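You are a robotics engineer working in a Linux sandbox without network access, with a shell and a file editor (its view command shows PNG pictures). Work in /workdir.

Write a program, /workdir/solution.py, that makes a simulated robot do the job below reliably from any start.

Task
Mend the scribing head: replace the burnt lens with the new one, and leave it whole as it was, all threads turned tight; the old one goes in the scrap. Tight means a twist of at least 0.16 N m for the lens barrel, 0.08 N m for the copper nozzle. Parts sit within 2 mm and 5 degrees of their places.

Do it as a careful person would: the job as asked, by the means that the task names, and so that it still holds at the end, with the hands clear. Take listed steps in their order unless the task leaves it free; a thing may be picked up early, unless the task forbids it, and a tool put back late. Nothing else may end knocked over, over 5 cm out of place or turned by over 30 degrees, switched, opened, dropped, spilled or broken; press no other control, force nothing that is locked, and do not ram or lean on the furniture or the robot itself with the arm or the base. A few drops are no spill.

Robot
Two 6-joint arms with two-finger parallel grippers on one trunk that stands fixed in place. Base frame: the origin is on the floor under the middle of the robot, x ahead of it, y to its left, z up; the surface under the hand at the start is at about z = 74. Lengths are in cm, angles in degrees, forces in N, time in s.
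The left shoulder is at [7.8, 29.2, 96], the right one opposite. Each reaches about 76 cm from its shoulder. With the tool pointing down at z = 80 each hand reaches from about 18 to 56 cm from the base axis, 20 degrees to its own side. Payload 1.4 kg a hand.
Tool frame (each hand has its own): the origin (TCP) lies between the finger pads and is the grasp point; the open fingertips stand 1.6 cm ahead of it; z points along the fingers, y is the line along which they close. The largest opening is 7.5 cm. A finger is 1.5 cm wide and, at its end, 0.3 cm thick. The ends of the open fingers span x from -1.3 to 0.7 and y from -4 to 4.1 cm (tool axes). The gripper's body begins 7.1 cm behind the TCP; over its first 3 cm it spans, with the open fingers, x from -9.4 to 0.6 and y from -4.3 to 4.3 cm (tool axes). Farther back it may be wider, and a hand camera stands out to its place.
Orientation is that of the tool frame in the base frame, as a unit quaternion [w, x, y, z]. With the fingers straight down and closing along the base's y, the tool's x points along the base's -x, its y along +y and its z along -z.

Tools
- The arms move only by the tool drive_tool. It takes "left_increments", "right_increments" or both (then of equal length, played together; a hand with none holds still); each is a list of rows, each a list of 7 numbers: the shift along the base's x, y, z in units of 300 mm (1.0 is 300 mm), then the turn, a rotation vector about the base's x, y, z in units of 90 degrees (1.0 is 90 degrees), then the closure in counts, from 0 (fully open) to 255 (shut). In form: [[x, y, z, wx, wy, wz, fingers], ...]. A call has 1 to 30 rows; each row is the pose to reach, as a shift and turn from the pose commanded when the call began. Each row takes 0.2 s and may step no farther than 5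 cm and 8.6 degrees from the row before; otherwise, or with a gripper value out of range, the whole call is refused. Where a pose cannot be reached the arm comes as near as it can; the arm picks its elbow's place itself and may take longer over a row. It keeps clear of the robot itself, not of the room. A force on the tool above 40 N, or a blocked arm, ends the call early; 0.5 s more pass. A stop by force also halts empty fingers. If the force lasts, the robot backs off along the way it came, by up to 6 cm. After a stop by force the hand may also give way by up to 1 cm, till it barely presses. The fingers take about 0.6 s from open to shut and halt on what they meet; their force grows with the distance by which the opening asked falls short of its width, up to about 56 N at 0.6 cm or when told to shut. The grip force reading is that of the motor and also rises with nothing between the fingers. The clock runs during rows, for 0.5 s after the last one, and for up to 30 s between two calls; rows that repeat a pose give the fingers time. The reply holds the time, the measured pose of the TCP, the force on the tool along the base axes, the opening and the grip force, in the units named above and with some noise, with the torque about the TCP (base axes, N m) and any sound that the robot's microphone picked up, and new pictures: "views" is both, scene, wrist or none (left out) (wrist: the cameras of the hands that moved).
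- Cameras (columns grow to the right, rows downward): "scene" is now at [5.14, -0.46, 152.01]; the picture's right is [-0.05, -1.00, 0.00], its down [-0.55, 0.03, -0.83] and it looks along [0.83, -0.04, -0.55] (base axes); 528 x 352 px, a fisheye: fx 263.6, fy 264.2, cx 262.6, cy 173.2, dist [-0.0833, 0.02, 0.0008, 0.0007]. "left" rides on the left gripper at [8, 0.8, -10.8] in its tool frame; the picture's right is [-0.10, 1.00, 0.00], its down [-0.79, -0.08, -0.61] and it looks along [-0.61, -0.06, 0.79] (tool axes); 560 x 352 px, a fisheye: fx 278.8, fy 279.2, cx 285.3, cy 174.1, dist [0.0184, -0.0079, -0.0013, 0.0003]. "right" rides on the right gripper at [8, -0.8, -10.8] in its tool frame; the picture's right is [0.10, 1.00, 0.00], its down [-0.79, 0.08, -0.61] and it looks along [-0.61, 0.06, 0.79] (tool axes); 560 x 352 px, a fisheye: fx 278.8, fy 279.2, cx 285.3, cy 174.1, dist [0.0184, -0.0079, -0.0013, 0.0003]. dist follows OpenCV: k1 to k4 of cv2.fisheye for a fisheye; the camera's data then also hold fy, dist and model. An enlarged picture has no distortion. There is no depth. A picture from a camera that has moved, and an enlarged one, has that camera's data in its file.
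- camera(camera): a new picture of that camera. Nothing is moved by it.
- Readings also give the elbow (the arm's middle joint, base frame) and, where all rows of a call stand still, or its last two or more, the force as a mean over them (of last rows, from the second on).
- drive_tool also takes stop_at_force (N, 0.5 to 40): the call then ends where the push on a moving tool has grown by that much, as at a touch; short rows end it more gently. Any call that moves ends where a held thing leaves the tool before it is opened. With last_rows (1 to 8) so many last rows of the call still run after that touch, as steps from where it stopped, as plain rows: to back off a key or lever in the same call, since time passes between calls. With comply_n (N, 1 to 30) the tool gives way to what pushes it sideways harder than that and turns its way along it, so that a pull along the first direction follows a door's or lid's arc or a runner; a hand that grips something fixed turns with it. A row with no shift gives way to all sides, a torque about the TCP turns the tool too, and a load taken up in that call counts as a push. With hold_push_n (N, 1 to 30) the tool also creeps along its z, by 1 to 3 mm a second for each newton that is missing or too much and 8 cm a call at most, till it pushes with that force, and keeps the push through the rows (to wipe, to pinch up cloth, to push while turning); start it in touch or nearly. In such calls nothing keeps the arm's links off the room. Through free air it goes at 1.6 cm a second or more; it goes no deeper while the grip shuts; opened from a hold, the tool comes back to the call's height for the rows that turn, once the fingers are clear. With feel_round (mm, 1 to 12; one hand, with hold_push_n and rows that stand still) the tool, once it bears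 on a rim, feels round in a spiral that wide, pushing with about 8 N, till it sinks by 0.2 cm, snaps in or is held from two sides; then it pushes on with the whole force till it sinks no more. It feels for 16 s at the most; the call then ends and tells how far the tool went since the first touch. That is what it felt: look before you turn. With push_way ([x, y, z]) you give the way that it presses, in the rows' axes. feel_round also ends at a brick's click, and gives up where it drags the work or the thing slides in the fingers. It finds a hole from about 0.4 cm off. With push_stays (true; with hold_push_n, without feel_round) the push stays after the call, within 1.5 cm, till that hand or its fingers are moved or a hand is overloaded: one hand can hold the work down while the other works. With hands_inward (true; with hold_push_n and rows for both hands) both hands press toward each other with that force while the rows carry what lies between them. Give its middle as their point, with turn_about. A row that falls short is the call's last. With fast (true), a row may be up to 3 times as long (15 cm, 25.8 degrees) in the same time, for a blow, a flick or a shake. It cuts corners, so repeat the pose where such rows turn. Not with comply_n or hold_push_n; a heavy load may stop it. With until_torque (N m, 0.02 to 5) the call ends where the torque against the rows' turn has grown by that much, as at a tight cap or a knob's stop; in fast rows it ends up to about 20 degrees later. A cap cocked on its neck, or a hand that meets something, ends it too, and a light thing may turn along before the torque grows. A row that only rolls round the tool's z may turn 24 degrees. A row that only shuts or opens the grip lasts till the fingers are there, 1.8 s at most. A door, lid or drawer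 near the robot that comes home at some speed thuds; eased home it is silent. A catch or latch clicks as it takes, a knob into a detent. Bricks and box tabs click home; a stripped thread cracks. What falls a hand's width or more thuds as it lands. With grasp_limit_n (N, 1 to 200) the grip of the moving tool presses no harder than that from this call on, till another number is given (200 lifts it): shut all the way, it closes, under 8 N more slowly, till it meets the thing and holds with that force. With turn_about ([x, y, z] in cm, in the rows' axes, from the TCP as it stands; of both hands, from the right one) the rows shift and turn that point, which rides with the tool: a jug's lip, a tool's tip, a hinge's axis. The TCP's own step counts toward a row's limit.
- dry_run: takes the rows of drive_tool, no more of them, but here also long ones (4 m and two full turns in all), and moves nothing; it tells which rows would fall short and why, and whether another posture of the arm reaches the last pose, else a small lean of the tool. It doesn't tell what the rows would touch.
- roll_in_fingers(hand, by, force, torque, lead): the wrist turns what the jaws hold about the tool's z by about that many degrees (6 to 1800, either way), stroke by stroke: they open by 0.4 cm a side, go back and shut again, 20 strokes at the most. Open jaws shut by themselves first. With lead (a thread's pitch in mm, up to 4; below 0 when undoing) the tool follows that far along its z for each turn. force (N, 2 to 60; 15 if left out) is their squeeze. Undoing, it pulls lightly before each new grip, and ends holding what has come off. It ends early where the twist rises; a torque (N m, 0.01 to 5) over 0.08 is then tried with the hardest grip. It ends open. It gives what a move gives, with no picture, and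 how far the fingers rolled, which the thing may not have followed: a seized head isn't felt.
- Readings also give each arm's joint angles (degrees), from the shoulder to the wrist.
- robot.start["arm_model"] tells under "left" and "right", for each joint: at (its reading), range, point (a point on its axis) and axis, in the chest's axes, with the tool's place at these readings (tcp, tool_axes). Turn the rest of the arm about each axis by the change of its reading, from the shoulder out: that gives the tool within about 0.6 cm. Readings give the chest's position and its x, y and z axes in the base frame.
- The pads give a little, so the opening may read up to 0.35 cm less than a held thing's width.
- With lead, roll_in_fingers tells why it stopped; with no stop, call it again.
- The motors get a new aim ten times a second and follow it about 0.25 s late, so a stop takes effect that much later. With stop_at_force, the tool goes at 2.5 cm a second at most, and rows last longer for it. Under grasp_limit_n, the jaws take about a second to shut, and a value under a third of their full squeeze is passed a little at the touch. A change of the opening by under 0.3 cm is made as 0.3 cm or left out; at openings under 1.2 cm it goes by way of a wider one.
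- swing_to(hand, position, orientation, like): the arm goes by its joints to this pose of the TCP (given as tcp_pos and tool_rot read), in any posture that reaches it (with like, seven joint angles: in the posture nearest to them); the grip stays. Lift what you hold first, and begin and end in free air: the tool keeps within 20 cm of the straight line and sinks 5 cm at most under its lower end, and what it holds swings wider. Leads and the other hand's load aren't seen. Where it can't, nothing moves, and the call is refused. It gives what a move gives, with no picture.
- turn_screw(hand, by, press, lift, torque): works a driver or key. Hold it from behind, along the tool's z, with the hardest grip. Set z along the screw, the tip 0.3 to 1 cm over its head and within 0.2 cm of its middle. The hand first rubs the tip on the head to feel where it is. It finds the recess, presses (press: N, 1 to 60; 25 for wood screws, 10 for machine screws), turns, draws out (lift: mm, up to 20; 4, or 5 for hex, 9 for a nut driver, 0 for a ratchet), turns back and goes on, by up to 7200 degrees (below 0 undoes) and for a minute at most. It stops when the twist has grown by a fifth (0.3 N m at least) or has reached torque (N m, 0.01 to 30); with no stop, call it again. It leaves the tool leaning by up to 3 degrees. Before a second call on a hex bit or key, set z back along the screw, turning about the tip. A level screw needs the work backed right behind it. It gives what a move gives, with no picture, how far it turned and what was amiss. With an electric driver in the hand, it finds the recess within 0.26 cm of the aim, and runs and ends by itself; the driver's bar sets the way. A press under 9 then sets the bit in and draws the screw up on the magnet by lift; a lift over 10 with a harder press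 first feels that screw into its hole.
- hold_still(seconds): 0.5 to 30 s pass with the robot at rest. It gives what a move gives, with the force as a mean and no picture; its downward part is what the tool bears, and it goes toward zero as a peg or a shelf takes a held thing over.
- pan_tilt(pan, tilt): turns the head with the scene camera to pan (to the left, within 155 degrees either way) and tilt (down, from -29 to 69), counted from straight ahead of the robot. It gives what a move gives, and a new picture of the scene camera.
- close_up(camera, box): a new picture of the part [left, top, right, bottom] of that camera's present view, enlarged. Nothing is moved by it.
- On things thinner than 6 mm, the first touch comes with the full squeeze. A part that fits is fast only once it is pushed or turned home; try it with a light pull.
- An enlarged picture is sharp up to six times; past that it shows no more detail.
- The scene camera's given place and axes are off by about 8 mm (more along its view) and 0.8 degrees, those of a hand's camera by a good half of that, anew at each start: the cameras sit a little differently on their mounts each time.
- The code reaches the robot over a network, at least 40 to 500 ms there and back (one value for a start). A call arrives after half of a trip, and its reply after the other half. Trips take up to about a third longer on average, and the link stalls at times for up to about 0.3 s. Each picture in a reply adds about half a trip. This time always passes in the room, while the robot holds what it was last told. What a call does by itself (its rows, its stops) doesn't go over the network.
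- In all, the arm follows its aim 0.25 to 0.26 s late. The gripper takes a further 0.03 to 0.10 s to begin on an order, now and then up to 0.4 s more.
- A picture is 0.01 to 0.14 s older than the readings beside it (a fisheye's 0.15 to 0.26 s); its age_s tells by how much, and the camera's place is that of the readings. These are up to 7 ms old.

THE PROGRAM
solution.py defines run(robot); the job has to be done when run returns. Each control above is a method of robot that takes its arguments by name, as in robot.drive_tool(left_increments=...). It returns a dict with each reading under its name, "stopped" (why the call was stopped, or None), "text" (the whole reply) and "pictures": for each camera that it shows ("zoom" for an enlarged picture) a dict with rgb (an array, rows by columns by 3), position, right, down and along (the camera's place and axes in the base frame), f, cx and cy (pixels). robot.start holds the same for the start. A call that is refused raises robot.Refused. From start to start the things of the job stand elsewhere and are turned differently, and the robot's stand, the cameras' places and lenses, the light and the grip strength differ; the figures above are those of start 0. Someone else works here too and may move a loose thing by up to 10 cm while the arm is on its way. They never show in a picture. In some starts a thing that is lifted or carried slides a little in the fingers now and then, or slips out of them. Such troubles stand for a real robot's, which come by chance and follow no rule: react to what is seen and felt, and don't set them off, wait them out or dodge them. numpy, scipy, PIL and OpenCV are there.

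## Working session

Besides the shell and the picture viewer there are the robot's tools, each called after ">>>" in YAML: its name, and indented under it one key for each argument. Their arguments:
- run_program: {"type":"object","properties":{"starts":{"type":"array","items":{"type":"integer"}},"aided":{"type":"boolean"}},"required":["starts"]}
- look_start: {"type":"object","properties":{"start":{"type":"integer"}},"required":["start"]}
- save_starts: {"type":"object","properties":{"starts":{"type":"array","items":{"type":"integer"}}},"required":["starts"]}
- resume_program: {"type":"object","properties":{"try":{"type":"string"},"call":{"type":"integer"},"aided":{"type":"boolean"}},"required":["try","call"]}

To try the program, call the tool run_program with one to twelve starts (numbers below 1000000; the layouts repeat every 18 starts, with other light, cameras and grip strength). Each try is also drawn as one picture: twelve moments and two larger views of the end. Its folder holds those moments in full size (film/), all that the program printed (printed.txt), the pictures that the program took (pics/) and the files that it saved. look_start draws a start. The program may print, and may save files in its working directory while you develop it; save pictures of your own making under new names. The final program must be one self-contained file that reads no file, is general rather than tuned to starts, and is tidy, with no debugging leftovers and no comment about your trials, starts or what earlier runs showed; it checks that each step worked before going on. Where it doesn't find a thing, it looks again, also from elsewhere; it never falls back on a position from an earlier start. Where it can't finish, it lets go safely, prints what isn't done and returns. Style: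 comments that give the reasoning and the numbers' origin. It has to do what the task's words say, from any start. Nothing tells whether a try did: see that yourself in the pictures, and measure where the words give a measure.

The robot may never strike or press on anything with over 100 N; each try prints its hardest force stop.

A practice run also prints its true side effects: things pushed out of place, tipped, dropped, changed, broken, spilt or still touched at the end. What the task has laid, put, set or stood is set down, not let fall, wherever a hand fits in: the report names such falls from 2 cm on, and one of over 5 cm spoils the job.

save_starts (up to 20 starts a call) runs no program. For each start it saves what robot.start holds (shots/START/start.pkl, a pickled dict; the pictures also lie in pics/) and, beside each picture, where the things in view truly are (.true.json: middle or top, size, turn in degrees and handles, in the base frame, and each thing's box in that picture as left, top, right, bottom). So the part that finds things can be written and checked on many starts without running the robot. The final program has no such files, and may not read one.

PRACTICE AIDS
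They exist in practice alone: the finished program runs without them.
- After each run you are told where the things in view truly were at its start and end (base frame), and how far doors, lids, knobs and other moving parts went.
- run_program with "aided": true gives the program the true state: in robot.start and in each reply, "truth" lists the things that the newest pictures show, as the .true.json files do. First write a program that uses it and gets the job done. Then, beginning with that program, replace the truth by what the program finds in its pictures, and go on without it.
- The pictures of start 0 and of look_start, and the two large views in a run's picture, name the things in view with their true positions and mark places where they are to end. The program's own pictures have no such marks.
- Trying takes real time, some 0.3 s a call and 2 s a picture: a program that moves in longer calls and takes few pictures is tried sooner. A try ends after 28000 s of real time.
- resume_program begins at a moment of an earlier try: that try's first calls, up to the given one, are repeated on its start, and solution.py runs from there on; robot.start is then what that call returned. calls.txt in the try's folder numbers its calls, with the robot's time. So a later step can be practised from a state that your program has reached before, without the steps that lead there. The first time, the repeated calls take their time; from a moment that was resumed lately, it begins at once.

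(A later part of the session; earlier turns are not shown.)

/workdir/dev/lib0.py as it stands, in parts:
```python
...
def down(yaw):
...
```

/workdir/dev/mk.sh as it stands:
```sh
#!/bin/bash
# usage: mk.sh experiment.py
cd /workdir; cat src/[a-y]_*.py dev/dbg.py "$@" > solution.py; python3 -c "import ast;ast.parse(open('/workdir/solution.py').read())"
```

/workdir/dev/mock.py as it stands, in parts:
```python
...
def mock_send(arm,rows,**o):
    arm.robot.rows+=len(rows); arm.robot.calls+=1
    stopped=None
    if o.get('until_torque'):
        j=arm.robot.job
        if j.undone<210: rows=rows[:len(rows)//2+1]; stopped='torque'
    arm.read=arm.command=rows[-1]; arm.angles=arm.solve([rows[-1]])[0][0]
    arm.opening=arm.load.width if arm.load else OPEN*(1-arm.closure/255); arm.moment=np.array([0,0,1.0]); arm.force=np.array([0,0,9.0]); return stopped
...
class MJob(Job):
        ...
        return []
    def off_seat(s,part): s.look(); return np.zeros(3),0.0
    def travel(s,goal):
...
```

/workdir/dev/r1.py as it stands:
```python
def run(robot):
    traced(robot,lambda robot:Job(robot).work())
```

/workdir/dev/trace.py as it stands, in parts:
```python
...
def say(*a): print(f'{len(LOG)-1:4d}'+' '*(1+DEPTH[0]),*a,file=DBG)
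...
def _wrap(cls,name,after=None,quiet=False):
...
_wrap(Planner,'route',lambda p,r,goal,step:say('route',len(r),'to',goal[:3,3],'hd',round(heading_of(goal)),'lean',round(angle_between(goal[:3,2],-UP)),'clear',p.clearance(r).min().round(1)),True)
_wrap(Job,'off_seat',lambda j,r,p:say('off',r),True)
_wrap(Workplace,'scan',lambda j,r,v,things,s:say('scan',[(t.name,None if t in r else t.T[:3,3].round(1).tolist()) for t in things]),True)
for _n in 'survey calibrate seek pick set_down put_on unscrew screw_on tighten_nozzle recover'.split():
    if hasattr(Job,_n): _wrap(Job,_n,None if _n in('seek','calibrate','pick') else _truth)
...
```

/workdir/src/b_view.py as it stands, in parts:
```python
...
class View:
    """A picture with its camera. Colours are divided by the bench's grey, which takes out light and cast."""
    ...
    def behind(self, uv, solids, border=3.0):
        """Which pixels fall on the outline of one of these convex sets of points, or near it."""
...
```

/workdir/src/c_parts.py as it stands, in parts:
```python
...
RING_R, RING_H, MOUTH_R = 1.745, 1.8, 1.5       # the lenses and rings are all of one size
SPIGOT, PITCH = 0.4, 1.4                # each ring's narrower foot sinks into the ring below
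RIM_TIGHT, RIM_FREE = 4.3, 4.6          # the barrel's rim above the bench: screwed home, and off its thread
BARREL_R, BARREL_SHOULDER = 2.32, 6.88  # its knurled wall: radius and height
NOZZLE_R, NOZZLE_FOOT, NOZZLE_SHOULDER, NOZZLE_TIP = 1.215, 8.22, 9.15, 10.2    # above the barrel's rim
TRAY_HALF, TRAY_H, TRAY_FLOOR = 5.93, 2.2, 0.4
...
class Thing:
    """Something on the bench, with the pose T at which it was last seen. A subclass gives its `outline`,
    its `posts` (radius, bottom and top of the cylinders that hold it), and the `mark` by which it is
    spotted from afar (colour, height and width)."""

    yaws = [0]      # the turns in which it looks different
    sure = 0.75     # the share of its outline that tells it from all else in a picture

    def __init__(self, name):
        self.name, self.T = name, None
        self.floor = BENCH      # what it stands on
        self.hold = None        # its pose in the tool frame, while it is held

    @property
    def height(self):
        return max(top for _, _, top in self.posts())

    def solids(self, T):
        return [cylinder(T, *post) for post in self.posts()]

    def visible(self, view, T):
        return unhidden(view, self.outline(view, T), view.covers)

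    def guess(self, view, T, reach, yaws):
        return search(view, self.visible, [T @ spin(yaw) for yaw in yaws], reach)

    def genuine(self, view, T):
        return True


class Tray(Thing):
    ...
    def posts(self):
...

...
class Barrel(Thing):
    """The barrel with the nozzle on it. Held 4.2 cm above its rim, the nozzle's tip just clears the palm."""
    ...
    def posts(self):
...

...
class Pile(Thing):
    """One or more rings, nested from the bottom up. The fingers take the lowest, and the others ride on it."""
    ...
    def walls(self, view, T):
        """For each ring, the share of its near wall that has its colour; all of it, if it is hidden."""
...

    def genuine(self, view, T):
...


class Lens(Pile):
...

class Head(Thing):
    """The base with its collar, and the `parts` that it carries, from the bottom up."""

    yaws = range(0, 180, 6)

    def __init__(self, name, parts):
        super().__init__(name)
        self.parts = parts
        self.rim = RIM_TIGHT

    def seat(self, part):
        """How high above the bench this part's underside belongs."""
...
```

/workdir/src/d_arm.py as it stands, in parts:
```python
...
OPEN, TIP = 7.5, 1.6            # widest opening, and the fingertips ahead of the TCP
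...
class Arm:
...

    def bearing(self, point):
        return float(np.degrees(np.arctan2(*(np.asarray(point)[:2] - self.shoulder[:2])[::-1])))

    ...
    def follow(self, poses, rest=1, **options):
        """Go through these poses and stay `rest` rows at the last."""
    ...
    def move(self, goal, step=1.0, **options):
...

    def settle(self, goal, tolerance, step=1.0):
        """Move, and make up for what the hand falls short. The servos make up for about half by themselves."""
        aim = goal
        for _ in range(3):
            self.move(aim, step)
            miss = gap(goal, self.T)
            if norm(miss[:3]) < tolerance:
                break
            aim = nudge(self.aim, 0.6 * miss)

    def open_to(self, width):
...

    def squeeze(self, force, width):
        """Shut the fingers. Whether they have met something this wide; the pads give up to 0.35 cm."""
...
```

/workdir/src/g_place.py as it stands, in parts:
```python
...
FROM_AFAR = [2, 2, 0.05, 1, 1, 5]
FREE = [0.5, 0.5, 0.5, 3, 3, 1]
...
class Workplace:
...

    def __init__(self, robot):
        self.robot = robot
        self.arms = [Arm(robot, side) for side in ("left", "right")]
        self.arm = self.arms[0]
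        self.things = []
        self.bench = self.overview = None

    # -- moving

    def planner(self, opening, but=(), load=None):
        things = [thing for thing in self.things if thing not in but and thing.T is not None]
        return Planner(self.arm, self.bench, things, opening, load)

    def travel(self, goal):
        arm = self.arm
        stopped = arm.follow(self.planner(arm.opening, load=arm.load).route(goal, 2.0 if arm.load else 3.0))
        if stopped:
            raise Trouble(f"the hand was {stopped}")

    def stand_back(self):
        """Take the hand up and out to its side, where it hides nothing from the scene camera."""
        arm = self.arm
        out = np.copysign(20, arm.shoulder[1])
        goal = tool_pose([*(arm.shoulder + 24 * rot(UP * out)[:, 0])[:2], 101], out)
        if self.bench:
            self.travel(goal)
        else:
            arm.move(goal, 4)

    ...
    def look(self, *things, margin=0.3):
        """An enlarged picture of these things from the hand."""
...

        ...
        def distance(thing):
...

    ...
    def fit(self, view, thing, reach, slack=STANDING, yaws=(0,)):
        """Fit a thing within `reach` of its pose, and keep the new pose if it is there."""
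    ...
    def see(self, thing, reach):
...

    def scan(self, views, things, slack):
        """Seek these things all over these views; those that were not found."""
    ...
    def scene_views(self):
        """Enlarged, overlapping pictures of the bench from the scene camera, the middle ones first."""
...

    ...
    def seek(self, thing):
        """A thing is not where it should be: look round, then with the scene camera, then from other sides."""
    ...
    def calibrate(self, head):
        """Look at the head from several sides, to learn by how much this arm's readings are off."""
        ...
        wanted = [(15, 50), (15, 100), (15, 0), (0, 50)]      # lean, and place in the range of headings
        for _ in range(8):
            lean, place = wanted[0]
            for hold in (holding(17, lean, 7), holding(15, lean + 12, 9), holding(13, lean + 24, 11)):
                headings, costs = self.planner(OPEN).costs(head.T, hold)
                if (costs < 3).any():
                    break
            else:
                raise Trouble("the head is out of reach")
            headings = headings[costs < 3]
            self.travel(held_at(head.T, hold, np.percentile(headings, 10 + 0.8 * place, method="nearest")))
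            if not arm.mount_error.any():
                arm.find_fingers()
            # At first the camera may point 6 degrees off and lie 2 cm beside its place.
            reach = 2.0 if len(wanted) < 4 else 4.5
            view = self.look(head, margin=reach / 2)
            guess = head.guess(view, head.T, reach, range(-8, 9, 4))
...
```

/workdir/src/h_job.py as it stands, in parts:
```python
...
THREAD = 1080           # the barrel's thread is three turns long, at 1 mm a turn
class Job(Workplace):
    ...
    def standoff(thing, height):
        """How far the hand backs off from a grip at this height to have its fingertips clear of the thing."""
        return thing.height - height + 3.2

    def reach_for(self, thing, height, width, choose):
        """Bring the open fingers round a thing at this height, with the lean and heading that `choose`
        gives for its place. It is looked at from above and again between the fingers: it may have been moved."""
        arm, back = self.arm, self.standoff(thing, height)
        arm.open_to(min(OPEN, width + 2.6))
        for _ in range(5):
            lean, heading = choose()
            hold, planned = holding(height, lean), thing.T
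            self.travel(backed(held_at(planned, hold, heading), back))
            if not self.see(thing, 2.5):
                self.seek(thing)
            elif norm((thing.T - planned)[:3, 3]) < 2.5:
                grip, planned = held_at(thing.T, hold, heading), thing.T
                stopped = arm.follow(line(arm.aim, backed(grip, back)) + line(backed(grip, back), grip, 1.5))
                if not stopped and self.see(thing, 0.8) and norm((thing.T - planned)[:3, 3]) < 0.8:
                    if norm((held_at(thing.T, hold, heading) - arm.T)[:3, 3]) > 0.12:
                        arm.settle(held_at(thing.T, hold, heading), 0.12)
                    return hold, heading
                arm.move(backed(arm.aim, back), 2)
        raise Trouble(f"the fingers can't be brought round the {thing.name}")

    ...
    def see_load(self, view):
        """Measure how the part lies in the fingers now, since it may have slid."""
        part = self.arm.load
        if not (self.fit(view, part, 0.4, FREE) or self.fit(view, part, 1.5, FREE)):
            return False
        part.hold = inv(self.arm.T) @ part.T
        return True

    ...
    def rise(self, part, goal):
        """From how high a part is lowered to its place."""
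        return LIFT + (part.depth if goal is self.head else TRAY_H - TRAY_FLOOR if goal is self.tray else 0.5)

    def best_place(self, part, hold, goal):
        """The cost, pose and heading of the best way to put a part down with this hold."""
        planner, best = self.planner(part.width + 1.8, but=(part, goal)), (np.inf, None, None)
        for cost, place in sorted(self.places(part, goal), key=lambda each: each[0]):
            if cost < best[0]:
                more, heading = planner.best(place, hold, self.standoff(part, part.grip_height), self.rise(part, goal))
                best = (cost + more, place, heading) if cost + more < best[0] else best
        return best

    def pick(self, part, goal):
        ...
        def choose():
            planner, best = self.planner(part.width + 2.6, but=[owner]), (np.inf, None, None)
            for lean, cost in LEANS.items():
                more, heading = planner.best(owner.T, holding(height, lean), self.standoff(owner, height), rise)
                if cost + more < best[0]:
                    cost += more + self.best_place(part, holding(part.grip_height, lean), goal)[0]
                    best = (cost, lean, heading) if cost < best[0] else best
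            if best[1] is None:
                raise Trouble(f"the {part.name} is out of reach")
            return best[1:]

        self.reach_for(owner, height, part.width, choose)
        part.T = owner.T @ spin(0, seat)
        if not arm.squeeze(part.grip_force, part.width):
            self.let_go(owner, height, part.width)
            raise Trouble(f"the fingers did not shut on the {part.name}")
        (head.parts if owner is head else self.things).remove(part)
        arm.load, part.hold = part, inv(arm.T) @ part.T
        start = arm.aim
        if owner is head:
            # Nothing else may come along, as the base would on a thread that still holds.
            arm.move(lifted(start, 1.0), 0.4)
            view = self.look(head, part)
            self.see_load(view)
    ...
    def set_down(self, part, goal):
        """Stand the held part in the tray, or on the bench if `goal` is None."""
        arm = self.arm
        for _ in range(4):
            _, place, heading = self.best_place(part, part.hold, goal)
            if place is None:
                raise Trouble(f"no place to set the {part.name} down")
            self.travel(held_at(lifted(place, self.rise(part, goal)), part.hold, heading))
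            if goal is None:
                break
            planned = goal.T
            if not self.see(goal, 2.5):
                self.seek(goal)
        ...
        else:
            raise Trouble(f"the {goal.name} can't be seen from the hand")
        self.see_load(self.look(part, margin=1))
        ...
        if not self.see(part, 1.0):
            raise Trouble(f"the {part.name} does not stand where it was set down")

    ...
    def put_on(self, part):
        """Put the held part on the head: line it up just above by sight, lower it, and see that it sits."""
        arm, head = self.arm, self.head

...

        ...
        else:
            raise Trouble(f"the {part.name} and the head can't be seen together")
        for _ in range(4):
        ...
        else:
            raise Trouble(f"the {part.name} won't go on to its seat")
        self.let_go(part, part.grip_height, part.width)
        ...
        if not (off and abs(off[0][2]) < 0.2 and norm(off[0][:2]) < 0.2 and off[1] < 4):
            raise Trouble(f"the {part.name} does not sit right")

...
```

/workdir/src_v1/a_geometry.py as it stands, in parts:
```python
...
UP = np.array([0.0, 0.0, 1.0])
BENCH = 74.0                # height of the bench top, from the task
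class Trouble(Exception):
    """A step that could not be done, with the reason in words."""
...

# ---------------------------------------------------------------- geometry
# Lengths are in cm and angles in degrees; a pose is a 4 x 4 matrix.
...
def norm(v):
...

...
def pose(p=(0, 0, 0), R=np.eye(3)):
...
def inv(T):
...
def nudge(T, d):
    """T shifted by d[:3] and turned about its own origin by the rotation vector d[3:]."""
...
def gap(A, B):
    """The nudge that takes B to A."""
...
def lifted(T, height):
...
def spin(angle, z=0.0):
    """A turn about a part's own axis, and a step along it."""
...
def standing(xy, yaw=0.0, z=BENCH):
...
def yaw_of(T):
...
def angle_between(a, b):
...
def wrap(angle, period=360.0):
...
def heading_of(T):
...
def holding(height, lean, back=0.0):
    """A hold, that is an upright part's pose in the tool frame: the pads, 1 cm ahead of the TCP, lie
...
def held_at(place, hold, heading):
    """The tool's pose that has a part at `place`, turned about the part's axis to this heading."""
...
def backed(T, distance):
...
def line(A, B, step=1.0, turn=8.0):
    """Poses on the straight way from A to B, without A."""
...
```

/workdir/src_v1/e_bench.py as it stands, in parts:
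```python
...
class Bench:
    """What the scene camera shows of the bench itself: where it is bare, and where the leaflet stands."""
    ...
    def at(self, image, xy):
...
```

```bash
cd /workdir && python3 - <<'E'
def sub(path,old,new,count=1):
    s=open(path).read(); assert old in s,(path,old); open(path,'w').write(s.replace(old,new,count))
p='src/c_parts.py'
sub(p,'''BARREL_R, BARREL_SHOULDER =''','''THREAD = 1080                           # that is three turns, at 1 mm a turn
BARREL_R, BARREL_SHOULDER =''')
sub(p,'''class Head(Thing):''','''class Thread:
    """A part that screws on to the head: its width, the height at which to grip it, and the twist to give it."""

    def __init__(self, name, width, height, torque):
        self.name, self.width, self.height, self.torque = name, width, height, torque
        self.undone = 0.0       # degrees
        self.tried = False      # whether it has been felt to be tight


class Head(Thing):''')
sub(p,'''        self.rim = RIM_TIGHT

    def seat(self, part):''','''        # The torque reading errs by up to 0.1 N m, so each twist is well over what the task asks.
        self.threads = [Thread("barrel", Barrel.width, RIM_TIGHT + Barrel.grip_height + 0.15, 0.45),
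                        Thread("nozzle", 2 * NOZZLE_R, RIM_TIGHT + NOZZLE_FOOT + 0.75, 0.2)]
        self.dragged = 0.0      # degrees by which the hand has turned the whole head

    @property
    def rim(self):
        return np.interp(self.threads[0].undone, [0, THREAD], [RIM_TIGHT, RIM_FREE])

    def seat(self, part):''')
E
cat > src/h_hands.py <<'E'
# ---------------------------------------------------------------- gripping and carrying

LEANS = {15: 0.0, 24: 0.6, 6: 0.8, 32: 1.5, -6: 2.0, 39: 2.5, 45: 3.0}     # and their cost; at 15 the TCP is under the wrist
LIFT = 1.5              # parts are carried this far above what they come off


class Handler(Workplace):
    """Takes parts from place to place. A goal is the head, the tray, or an arm: that stands for bare
    bench where this arm can take the part up again."""

    @staticmethod
    def standoff(thing, height):
        """How far the hand backs off from a grip at this height to have its fingertips clear of the thing."""
        return thing.height - height + 3.2

    def reach_for(self, thing, height, width, choose):
        """Bring the open fingers round a thing at this height, with the lean and heading that `choose`
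        gives for its place. It is looked at from above and again between the fingers: it may have been moved."""
        arm, back = self.arm, self.standoff(thing, height)
        arm.open_to(min(OPEN, width + 2.6))
        for _ in range(5):
            lean, heading = choose()
            hold, planned = holding(height, lean), thing.T
            self.travel(backed(held_at(planned, hold, heading), back))
            if not self.see(thing, 2.5):
                self.seek(thing)
            elif norm((thing.T - planned)[:3, 3]) < 2.5:
                grip, planned = held_at(thing.T, hold, heading), thing.T
                stopped = arm.follow(line(arm.aim, backed(grip, back)) + line(backed(grip, back), grip, 1.5))
                if not stopped and self.see(thing, 0.8) and norm((thing.T - planned)[:3, 3]) < 0.8:
                    arm.settle(held_at(thing.T, hold, heading), 0.13)
                    return hold, heading
                arm.move(backed(arm.aim, back), 2)
        raise Trouble(f"the fingers can't be brought round the {thing.name}")

    def let_go(self, thing, height, width):
        self.arm.open_to(min(OPEN, width + 1.8))
        self.arm.move(backed(self.arm.aim, self.standoff(thing, height)), 2)

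    def see_load(self, view):
        """Measure how the part lies in the fingers now, since it may have slid."""
        part = self.arm.load
        if not (self.fit(view, part, 0.4, FREE) or self.fit(view, part, 1.5, FREE)):
            return False
        part.hold = inv(self.arm.T) @ part.T
        return True

    # -- planning

    def places(self, part, goal):
        """Poses at which a part could be put, with their costs."""
        if goal is self.head:
            return [(0.0, goal.T @ spin(0, goal.seat(part)))]
        if goal is self.tray:
            # 2 cm off its middle, the opening fingers still clear its walls.
            return [(0.2 * norm(xy), goal.T @ pose([*xy, TRAY_FLOOR])) for xy in itertools.product((-2, 0, 2), repeat=2)]
        # On bare bench, handy for the arms, and with room for the hand beside each other thing.
        xy = self.head.T[:2, 3] + np.mgrid[-28:29:2, -28:29:2].reshape(2, -1).T
        room = self.bench.at(self.bench.room, xy)
        costs = np.where(room > 3.2, 0.4 * np.maximum(0, 5.5 - room), np.inf)
        costs += 0.08 * np.linalg.norm(xy - self.head.T[:2, 3], axis=1)
        for arm in {self.arm, goal}:
            costs += 0.2 * np.maximum(0, np.abs(np.linalg.norm(xy - arm.shoulder[:2], axis=1) - 36) - 9)
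        for thing in self.things:
            if thing is not part:
                apart = np.linalg.norm(xy - thing.T[:2, 3], axis=1)
                costs += np.where(apart > thing.posts()[0][0] + 4.5, 0.35 * np.maximum(0, 13 - apart), np.inf)
        return [(costs[i], standing(xy[i])) for i in np.argsort(costs)[:24:2] if np.isfinite(costs[i])]

    def rise(self, part, goal):
        """From how high a part is lowered to its place."""
        return LIFT + (part.depth if goal is self.head else TRAY_H - TRAY_FLOOR if goal is self.tray else 0.5)

    def best_place(self, part, hold, goal):
        """The cost, pose and heading of the best way to put a part down with this hold."""
        planner, best = self.planner(part.width + 1.8, but=(part, goal)), (np.inf, None, None)
        for cost, place in sorted(self.places(part, goal), key=lambda each: each[0]):
            if cost < best[0]:
                more, heading = planner.best(place, hold, self.standoff(part, part.grip_height), self.rise(part, goal))
                best = (cost + more, place, heading) if cost + more < best[0] else best
        return best

    def owner(self, part):
        """The thing on the bench that a part belongs to, and the height of the part's underside on it."""
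        return (self.head, self.head.seat(part)) if part in self.head.parts else (part, 0.0)

    def best_grip(self, part, goal):
        """The cost, lean and heading of the best grip on a part that also suits where it is to go."""
        owner, seat = self.owner(part)
        height = seat + part.grip_height
        planner, best = self.planner(part.width + 2.6, but=[owner]), (np.inf, None, None)
        for lean, cost in LEANS.items():
            more, heading = planner.best(owner.T, holding(height, lean), self.standoff(owner, height), self.rise(part, owner))
            # From a flatter hand the camera can't line a part up with its seat.
            if cost + more < best[0] and (lean < 35 or goal is not self.head):
                cost += more + self.best_place(part, holding(part.grip_height, lean), goal)[0]
                best = (cost, lean, heading) if cost < best[0] else best
        return best

    # -- doing

    def pick(self, part, goal):
        """Take a part off the head or the bench."""
        arm, head = self.arm, self.head
        owner, seat = self.owner(part)

        def choose():
            cost, lean, heading = self.best_grip(part, goal)
            if np.isinf(cost):
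                raise Trouble(f"the {part.name} is out of reach")
            return lean, heading

        self.reach_for(owner, seat + part.grip_height, part.width, choose)
        part.T = owner.T @ spin(0, seat)
        if not arm.squeeze(part.grip_force, part.width):
            raise Trouble(f"the fingers did not shut on the {part.name}")
        (head.parts if owner is head else self.things).remove(part)
        arm.load, part.hold = part, inv(arm.T) @ part.T
        start = arm.aim
        if owner is head:
            arm.move(lifted(start, 1.0), 0.4)
            if not self.came_alone(part):
                arm.move(start, 0.4)
                arm.open_to(part.width + 1.8)
                head.parts.append(part)
                raise Stuck(f"the {part.name} did not come off by itself")
        arm.move(lifted(start, self.rise(part, owner)), 0.8)

    def came_alone(self, part):
        """With a part lifted a little off the head: whether it is whole, and the rest has stayed behind."""
        head = self.head
        view = self.look(head, part)
        self.see_load(view)
        if isinstance(part, Barrel):
            before = head.T
            risen = self.fit(view, head, 1.2, FREE) and head.T[2, 3] > BENCH + 0.6
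            head.T = before
            return not risen
        below = Pile("ring below", head.parts[-1].shades[-1:]) if head.parts else None
        return part.walls(view, part.T).min() > 0.5 and not (below and below.genuine(view, part.T @ spin(0, -PITCH)))

    def set_down(self, part, goal):
        """Stand the held part in the tray or on the bench."""
        arm = self.arm
        for _ in range(4):
            _, place, heading = self.best_place(part, part.hold, goal)
            if place is None:
                raise Trouble(f"no place to set the {part.name} down")
            self.travel(held_at(lifted(place, self.rise(part, goal)), part.hold, heading))
            if goal is not self.tray:
                break
            planned = goal.T
            if not self.see(goal, 2.5):
                self.seek(goal)
            elif norm((goal.T - planned)[:3, 3]) < 3:
                place = goal.T @ inv(planned) @ place
                break
        else:
            raise Trouble(f"the {goal.name} can't be seen from the hand")
        self.see_load(self.look(part, margin=1))
        # Down till it bears: the force reading's noise is 1.5 N.
        for height in (0.7, -0.25, -0.55, -0.85):
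            arm.move(held_at(lifted(place, height), part.hold, heading), 1.0 if height > 0 else 0.3, rest=1 + (height < 0))
            if arm.force[2] > 4 and height < 0:
                break
        part.T, part.floor = place, BENCH + TRAY_FLOOR * (goal is self.tray)
        self.things.append(part)
        self.let_go(part, part.grip_height, part.width)
        if not self.see(part, 1.0):
            raise Trouble(f"the {part.name} does not stand where it was set down")

    def off_seat(self, part):
        """Look at a part over the head. Its shift from its seat and its tilt, or None if either is not seen."""
        view = self.look(self.head, part)
        seen = self.see_load(view) if self.arm.load else self.fit(view, part, 0.6, FREE)
        self.things.append(part)
        seen = seen and (self.fit(view, self.head, 0.6) or self.fit(view, self.head, 2.5, yaws=range(-12, 13, 6)))
        self.things.pop()
        if not seen:
            return None
        T = inv(self.places(part, self.head)[0][1]) @ part.T
        return T[:3, 3], angle_between(T[:3, 2], UP)

    def put_on(self, part):
        """Put the held part on the head: line it up just above by sight, lower it, and see that it sits."""
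        arm, head = self.arm, self.head

        def above(height):
            return held_at(lifted(self.places(part, head)[0][1], height), part.hold, heading)

        for _ in range(4):
            _, place, heading = self.best_place(part, part.hold, head)
            if place is None:
                raise Trouble("the head is out of reach")
            self.travel(above(self.rise(part, head)))
            if self.off_seat(part) is None:
                self.seek(head)
            elif norm((self.places(part, head)[0][1] - place)[:3, 3]) < 3:
                break
        else:
            raise Trouble(f"the {part.name} and the head can't be seen together")
        for _ in range(4):
            arm.move(above(part.depth + 0.3), 0.6)
            for _ in range(4):
                off = self.off_seat(part)
                if off is None or norm(off[0][:2]) < 0.1:
                    break
                arm.move(nudge(arm.aim, 0.7 * gap(above(part.depth + 0.3), arm.T)))
            start, drop = arm.aim, arm.T[2, 3] - above(0)[2, 3]
            for height in np.arange(part.depth - 0.7, 0.5, -2.2):
                arm.move(lifted(start, height - drop), 0.5)
                if arm.lag[2] > 0.4:
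                    break
            else:
                arm.move(lifted(start, -0.2 - drop), 0.2, rest=2)
                off = self.off_seat(part)
                if off and off[0][2] < 0.17 and norm(off[0][:2]) < 0.25:
                    break
            arm.move(start, 0.5)
        else:
            raise Trouble(f"the {part.name} won't go on to its seat")
        self.let_go(part, part.grip_height, part.width)
        off = self.off_seat(part)
        head.parts.append(part)
        if not (off and abs(off[0][2]) < 0.2 and norm(off[0][:2]) < 0.2 and off[1] < 4):
            raise Trouble(f"the {part.name} does not sit right")

    def carry(self, part, goal):
        """With the arm at work if it can, else with the other; failing that, only as far as a handier place."""
        working = self.arm
        nearest = min(self.arms, key=lambda arm: arm.distance(goal.T[:3, 3])) if goal not in self.arms else goal
        options = []
        for (self.arm, change), (target, detour) in itertools.product(((working, 0), (self.idle, 4)), ((goal, 0), (nearest, 4))):
            if not options or change + detour < min(options)[0]:
                options.append((change + detour + self.best_grip(part, target)[0], len(options), self.arm, target))
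        self.arm = working
        _, _, arm, goal = min(options)
        self.use(arm)
        self.pick(part, goal)
        if goal is self.head:
            self.put_on(part)
        else:
            self.set_down(part, goal)


E
cat > src/i_wrench.py <<'E'
# ---------------------------------------------------------------- threads

class Wrench:
    """The fingers round a thread of the head, turning it in strokes: `sense` is 1 to undo it, -1 to do it up.
    The head stands loose, so the hand presses it down: each newton lets it withstand 0.05 N m more."""

    def __init__(self, handler, thread, sense):
        self.handler, self.thread, self.sense = handler, thread, sense
        self.arm, self.head = handler.arm, handler.head
        self.ends = None        # the headings at which a stroke begins and ends
        self.stiffness = None   # N per cm, of the arm when it presses down here
        self.hold, self.heading = handler.reach_for(self.head, thread.height, thread.width, self.choose)

    def choose(self):
        """The lean that allows the longest stroke, and the heading at which to come down."""
        head, height = self.head, self.thread.height
        planner, best = self.handler.planner(self.thread.width + 1.6, but=[head]), None
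        for lean in (15, 24, 32, 6):
            hold = holding(height, lean)
            headings, costs = planner.costs(head.T, hold)
            labels, count = ndimage.label(costs < 3)
            hovers = planner.costs(head.T, hold, self.handler.standoff(head, height))[1] < 3
            for label in range(1, count + 1):
                run, starts = headings[labels == label][::self.sense], headings[(labels == label) & hovers][::self.sense]
                if len(starts) and (best is None or len(run) > best[0] + 3):
                    best, self.ends = (len(run), lean, starts[0]), run[[0, -1]]
        if best is None:
            raise Trouble("the head is out of reach")
        return best[1:]

    @property
    def room(self):
        """Degrees left in this stroke."""
        return self.sense * (self.ends[1] - self.heading)

    def turn(self, heading, press=0.0, step=15, **options):
        """Turn the hand about the head's axis, pressing with so many newtons."""
        axis, start = lifted(self.head.T, -press / (self.stiffness or 20)), self.heading
        headings = np.linspace(start, heading, int(np.ceil(abs(heading - start) / step)) + 1)
        stopped = self.arm.follow([held_at(axis, self.hold, each) for each in headings], fast=step > 8, **options)
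        self.heading = self.ends.mean() + wrap(heading_of(self.arm.T) - self.ends.mean()) if stopped else heading
        return stopped

    def stroke(self, angle, press, step=15, **options):
        """Turn the thread on by this angle, or as far as the stroke goes."""
        start = self.heading
        self.turn(start + self.sense * min(angle, self.room), press, step, **options)
        self.thread.undone += self.heading - start

    def grip(self):
        if not self.arm.squeeze(56, self.thread.width):
            raise Trouble(f"the fingers did not shut on the {self.thread.name}")
        if self.stiffness is None:
            self.turn(self.heading, 12, rest=2)
            self.stiffness = np.clip(20 * self.arm.force[2] / 12, 10, 30)

    def release(self, heading):
        """Open, turn to this heading and centre the fingers anew. What the head has turned along, the thread has not."""
        head = self.head
        self.arm.open_to(self.thread.width + 1.6)
        self.turn(heading, step=20)
        view, yaw = self.handler.look(head), yaw_of(head.T)
        if not (self.handler.fit(view, head, 0.8, yaws=range(-15, 16, 5)) or self.handler.fit(view, head, 1.5, yaws=range(-90, 90, 5))):
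            raise Trouble("the head can't be seen between the fingers")
        dragged = wrap(yaw_of(head.T) - yaw, 180)
        head.dragged += dragged
        self.thread.undone -= dragged
        self.arm.settle(held_at(head.T, self.hold, heading), 0.13)

    def twist(self, press):
        """Turn on in steps till the wrist twice reads the thread's torque; whether it does within this stroke."""
        torque = self.thread.torque
        self.turn(self.heading, press, rest=2)
        start = self.heading
        while self.room > 1:
            # The wrist winds up by 0.15 N m a degree, and a thread draws tight over some 15 degrees.
            loose = self.arm.moment[2] < 0.4 * torque and abs(self.heading - start) > 4
            self.stroke(7 if loose else torque / 0.3, press, 8)
            if self.arm.moment[2] > torque:
                self.turn(self.heading, press, rest=0)
                if self.arm.moment[2] > torque:
                    return True
        return False

    def leave(self):
        self.handler.let_go(self.head, self.thread.height, self.thread.width)


E
cat > src/j_job.py <<'E'
# ---------------------------------------------------------------- the job

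class Job(Handler):
    def __init__(self, robot):
        super().__init__(robot)
        self.burnt, self.new = Lens("burnt lens", True), Lens("new lens", False)
        self.rings, self.barrel = [Pile("pile of rings", ["white", "red", "blue"])], Barrel("barrel")
        self.head, self.tray = Head("head", [self.burnt, *self.rings, self.barrel]), Tray("scrap tray")
        self.things = [self.head, self.tray, self.new]

    def survey(self):
        for self.arm in self.arms:
            self.stand_back()
        self.overview = View(self.robot.pan_tilt(pan=0, tilt=62)["pictures"]["scene"])
        first, second = itertools.tee(self.scene_views())
        if self.scan(first, [self.head], FROM_AFAR):
            raise Trouble("the head is nowhere to be seen")
        self.bench = Bench(self.overview, self.head)
        missing = self.scan(second, [self.tray, self.new], FROM_AFAR)
        self.arm = min(self.arms, key=lambda arm: arm.distance(self.head.T[:3, 3]))
        self.calibrate(self.head)
        for thing in missing:
            self.seek(thing)

    def wrench(self, thread, sense):
        self.use(min(self.arms, key=lambda arm: arm.distance(self.head.T[:3, 3]) - 6 * (arm is self.arm)))
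        return Wrench(self, thread, sense)

    def unscrew(self):
        """Breaking the thread loose takes 0.25 N m, turning it on 0.05."""
        thread = self.head.threads[0]
        wrench = self.wrench(thread, 1)
        for _ in range(20):
            wrench.grip()
            if thread.undone < 20:
                wrench.stroke(30, 18, 5)
            wrench.stroke(THREAD + 70 - thread.undone, 8)
            wrench.release(wrench.ends[0] if thread.undone < THREAD + 50 else wrench.heading)
            if thread.undone > THREAD + 30:
                return wrench.leave()
        raise Trouble("the barrel does not come loose")

    def tighten(self, thread):
        """Run a thread down by count, and feel for its seat over the last 50 degrees."""
        wrench = self.wrench(thread, -1)
        for _ in range(20):
            wrench.grip()
            if thread.undone > 51:
                wrench.stroke(thread.undone - 50, 8, until_torque=0.35)
            thread.tried = wrench.room > 1 and wrench.twist(15 if thread.width > 3 else 8)
            wrench.release(wrench.heading if thread.tried else wrench.ends[0])
            if thread.tried:
                return wrench.leave()
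            if thread.undone < -720:
                break
        raise Trouble(f"the {thread.name} does not come tight")

    def next_step(self):
        head, wanted = self.head, [self.new, *self.rings, self.barrel]
        if head.parts != wanted[:len(head.parts)]:
            top = head.parts[-1]
            if top is self.barrel and head.threads[0].undone < THREAD:
                return [self.unscrew]
            return [self.carry, top, self.tray if top is self.burnt else self.arm]
        if self.burnt.floor == BENCH:
            return [self.carry, self.burnt, self.tray]
        if head.parts != wanted:
            head.threads[0].undone = THREAD
            return [self.carry, wanted[len(head.parts)], head]
        for thread in head.threads:
            if not thread.tried:
                return [self.tighten, thread]
        return [None]

    def recover(self, trouble):
        arm = self.arm
        if not isinstance(trouble, Slipped):
            raise trouble
        part = arm.load
        part.T, part.floor = standing((arm.T @ part.hold)[:2, 3]), BENCH
        arm.open_to(OPEN)
        self.things.append(part)
        if arm.T[2, 3] < 90:
            arm.move(lifted(arm.aim, 90 - arm.T[2, 3]), 3)
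        self.seek(part)

    def work(self):
        self.survey()
        for _ in range(20):
            step, *arguments = self.next_step()
            if step is None:
                break
            try:
                step(*arguments)
            except Trouble as trouble:
                self.recover(trouble)
        self.stand_back()


E
rm src/h_job.py; python3 - <<'E'
def sub(path,old,new,count=1):
    s=open(path).read(); assert old in s,(path,old); open(path,'w').write(s.replace(old,new,count))
sub('/workdir/src/a_geometry.py','''# ---------------------------------------------------------------- geometry''','''class Stuck(Trouble):
    """A part did not come off the head by itself."""


# ---------------------------------------------------------------- geometry''')
p='/workdir/src/d_arm.py'
sub(p,'''    def bearing(self, point):''','''    @property
    def lag(self):
        return gap(self.read, self.command)

    def bearing(self, point):''')
sub(p,'''        aim = goal
        for _ in range(3):
            self.move(aim, step)
            miss = gap(goal, self.T)
            if norm(miss[:3]) < tolerance:
                break
            aim = nudge(self.aim, 0.6 * miss)
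''','''        for attempt in range(3):
            miss = gap(goal, self.T)
            if norm(miss[:3]) < tolerance:
                break
            self.move(nudge(self.aim, 0.6 * miss) if attempt else goal)
''')
sub(p,'def settle(self, goal, tolerance, step=1.0):','def settle(self, goal, tolerance):')
p='/workdir/src/g_place.py'
sub(p,'''        self.things = []
''','''        self.things = []
        self.head = self.tray = None
''')
sub(p,'''    # -- moving

''','''    # -- moving

    @property
    def idle(self):
        return self.arms[self.arm is self.arms[0]]

    def use(self, arm):
        """Go on with this arm. Each has its own errors, and so its own idea of where things are."""
        if arm is not self.arm:
            self.stand_back()
            self.arm = arm
            self.calibrate(self.head)

''')
p='/workdir/dev/trace.py'
sub(p,"'survey calibrate seek pick set_down put_on unscrew screw_on tighten_nozzle recover'","'survey calibrate seek pick set_down put_on unscrew tighten recover'")
sub(p,"_wrap(Job,'off_seat'","""_wrap(Wrench,'release',lambda w,r,h:say('release: undone',round(w.thread.undone),'dragged',round(w.head.dragged),'k',w.stiffness),True)
_wrap(Wrench,'twist',lambda w,r,h:say('twist',r,'undone',round(w.thread.undone)),True)
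_wrap(Job,'came_alone',lambda j,r,p:say('alone',r),True)
_wrap(Job,'off_seat'""")
sub(p,"lambda j,r,p:say('off',r)","lambda j,r,p:say('off',r and r[0],r and round(r[1],1))")
p='/workdir/dev/mock.py'
s=open(p).read()
a=s.index("    if o.get('until_torque')"); b=s.index("    arm.read=arm.command")
s=s[:a]+s[b:]
s=s.replace("    def off_seat(s,part)","    def came_alone(s,part): s.look(); return True\n    def off_seat(s,part)")
open(p,'w').write(s)
E
cd dev; (OMP_NUM_THREADS=1 timeout 550 python3 mock.py q 0 1 2 3 4 5 6 7 8 > /tmp/a.txt 2>&1 &  OMP_NUM_THREADS=1 timeout 550 python3 mock.py q 9 10 11 12 13 14 15 16 17 > /tmp/b.txt 2>&1; wait); cut -c1-400 /tmp/a.txt /tmp/b.txt
```

```text
0 left TROUBLE a pose is out of the left arm's reach follow < move < let_go < leave < tighten < work < recover < work < <module> 13s rows 827 calls 120 looks 55 (41,7,92 h0 l-15 n12) (40,0,92 h64 l-15 n8) (47,10,92 h-64 l-15 n15) (41,7,92 h0 l-0 n9) (48,5,92 h-75 l-15 n11) (45,4,93 h0 l-15 n3) bar(35,-3,81 h-0 l-15 n13) (45,4,89 h0 l-15 n5) pil(37,11,79 h-0 l-15 n11) (46,3,85 h0 l-15 n5) bur(48,22
1 right ok 14s rows 922 calls 127 looks 56 
2 right ok 21s rows 906 calls 127 looks 56 
3 right ok 29s rows 895 calls 130 looks 57 
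4 right ok 20s rows 933 calls 127 looks 56 
5 left ok 15s rows 907 calls 133 looks 58 
6 left TROUBLE a pose is out of the left arm's reach follow < move < let_go < leave < tighten < work < recover < work < <module> 13s rows 830 calls 120 looks 55 (41,7,92 h0 l-15 n12) (41,1,92 h64 l-15 n8) (47,11,92 h-64 l-15 n15) (42,7,92 h0 l-0 n9) (48,6,92 h-67 l-15 n10) (45,5,93 h0 l-15 n4) bar(51,27,81 h0 l-15 n17) (45,5,88 h0 l-24 n8) pil(39,10,79 h-0 l-24 n10) (47,4,85 h0 l-15 n5) bur(36,22,
7 left ok 16s rows 897 calls 133 looks 58 
8 right ok 19s rows 930 calls 130 looks 57 
9 right ok 17s rows 967 calls 139 looks 61 
10 right ok 21s rows 919 calls 127 looks 56 
11 right ok 24s rows 919 calls 127 looks 56 
12 right ok 22s rows 903 calls 127 looks 56 
13 left ok 16s rows 897 calls 133 looks 58 
14 right ok 14s rows 896 calls 127 looks 56 
15 right ok 15s rows 901 calls 127 looks 56 
16 right ok 17s rows 914 calls 127 looks 56 
17 right ok 13s rows 896 calls 127 looks 56 
```

```bash
cd /workdir && python3 - <<'E'
def sub(path,old,new,count=1):
    s=open(path).read(); assert old in s,(path,old); open(path,'w').write(s.replace(old,new,count))
p='src/i_wrench.py'
sub(p,'''        self.stiffness = None ''','''        self.middle = None      # one between them, at which the hand can back off
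        self.stiffness = None ''')
sub(p,'''best, self.ends = (len(run), lean, starts[0]), run[[0, -1]]''','''best, self.ends, self.middle = (len(run), lean, starts[0]), run[[0, -1]], starts[len(starts) // 2]''')
sub(p,'''        """Turn the thread on by this angle, or as far as the stroke goes."""
        start = self.heading
        self.turn(start + self.sense * min(angle, self.room), press, step, **options)
''','''        """Turn the thread on by this angle, or as far as the stroke goes."""
        start = self.heading
        self.turn(np.clip(start + self.sense * angle, *sorted(self.ends)), press, step, **options)
''')
p='src/j_job.py'
sub(p,'''THREAD + 50 else wrench.heading)
            if thread.undone > THREAD + 30:
''','''THREAD + 50 else wrench.middle)
            if wrench.heading == wrench.middle and thread.undone > THREAD + 30:
''')
sub(p,'''            wrench.release(wrench.heading if thread.tried else wrench.ends[0])
            if thread.tried:
                return wrench.leave()
            if thread.undone < -720:
                break
''','''            wrench.release(wrench.middle if thread.tried else wrench.ends[0])
            if thread.tried and abs(self.head.dragged) > 12:
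                # The whole head is turned back as it stood, with its weight off the bench, and tried again.
                wrench.grip()
                wrench.stroke(self.head.dragged, -3, 5)
                wrench.release(wrench.middle)
            elif thread.tried:
                return wrench.leave()
            elif thread.undone < -720:
                break
''')
E
cd dev; OMP_NUM_THREADS=1 timeout 550 python3 mock.py q 0 6 | cut -c1-300; cd ..; dev/mk.sh dev/trace.py dev/r1.py
```

```text
0 left ok 12s rows 896 calls 133 looks 58 
6 left ok 10s rows 899 calls 133 looks 58 
```

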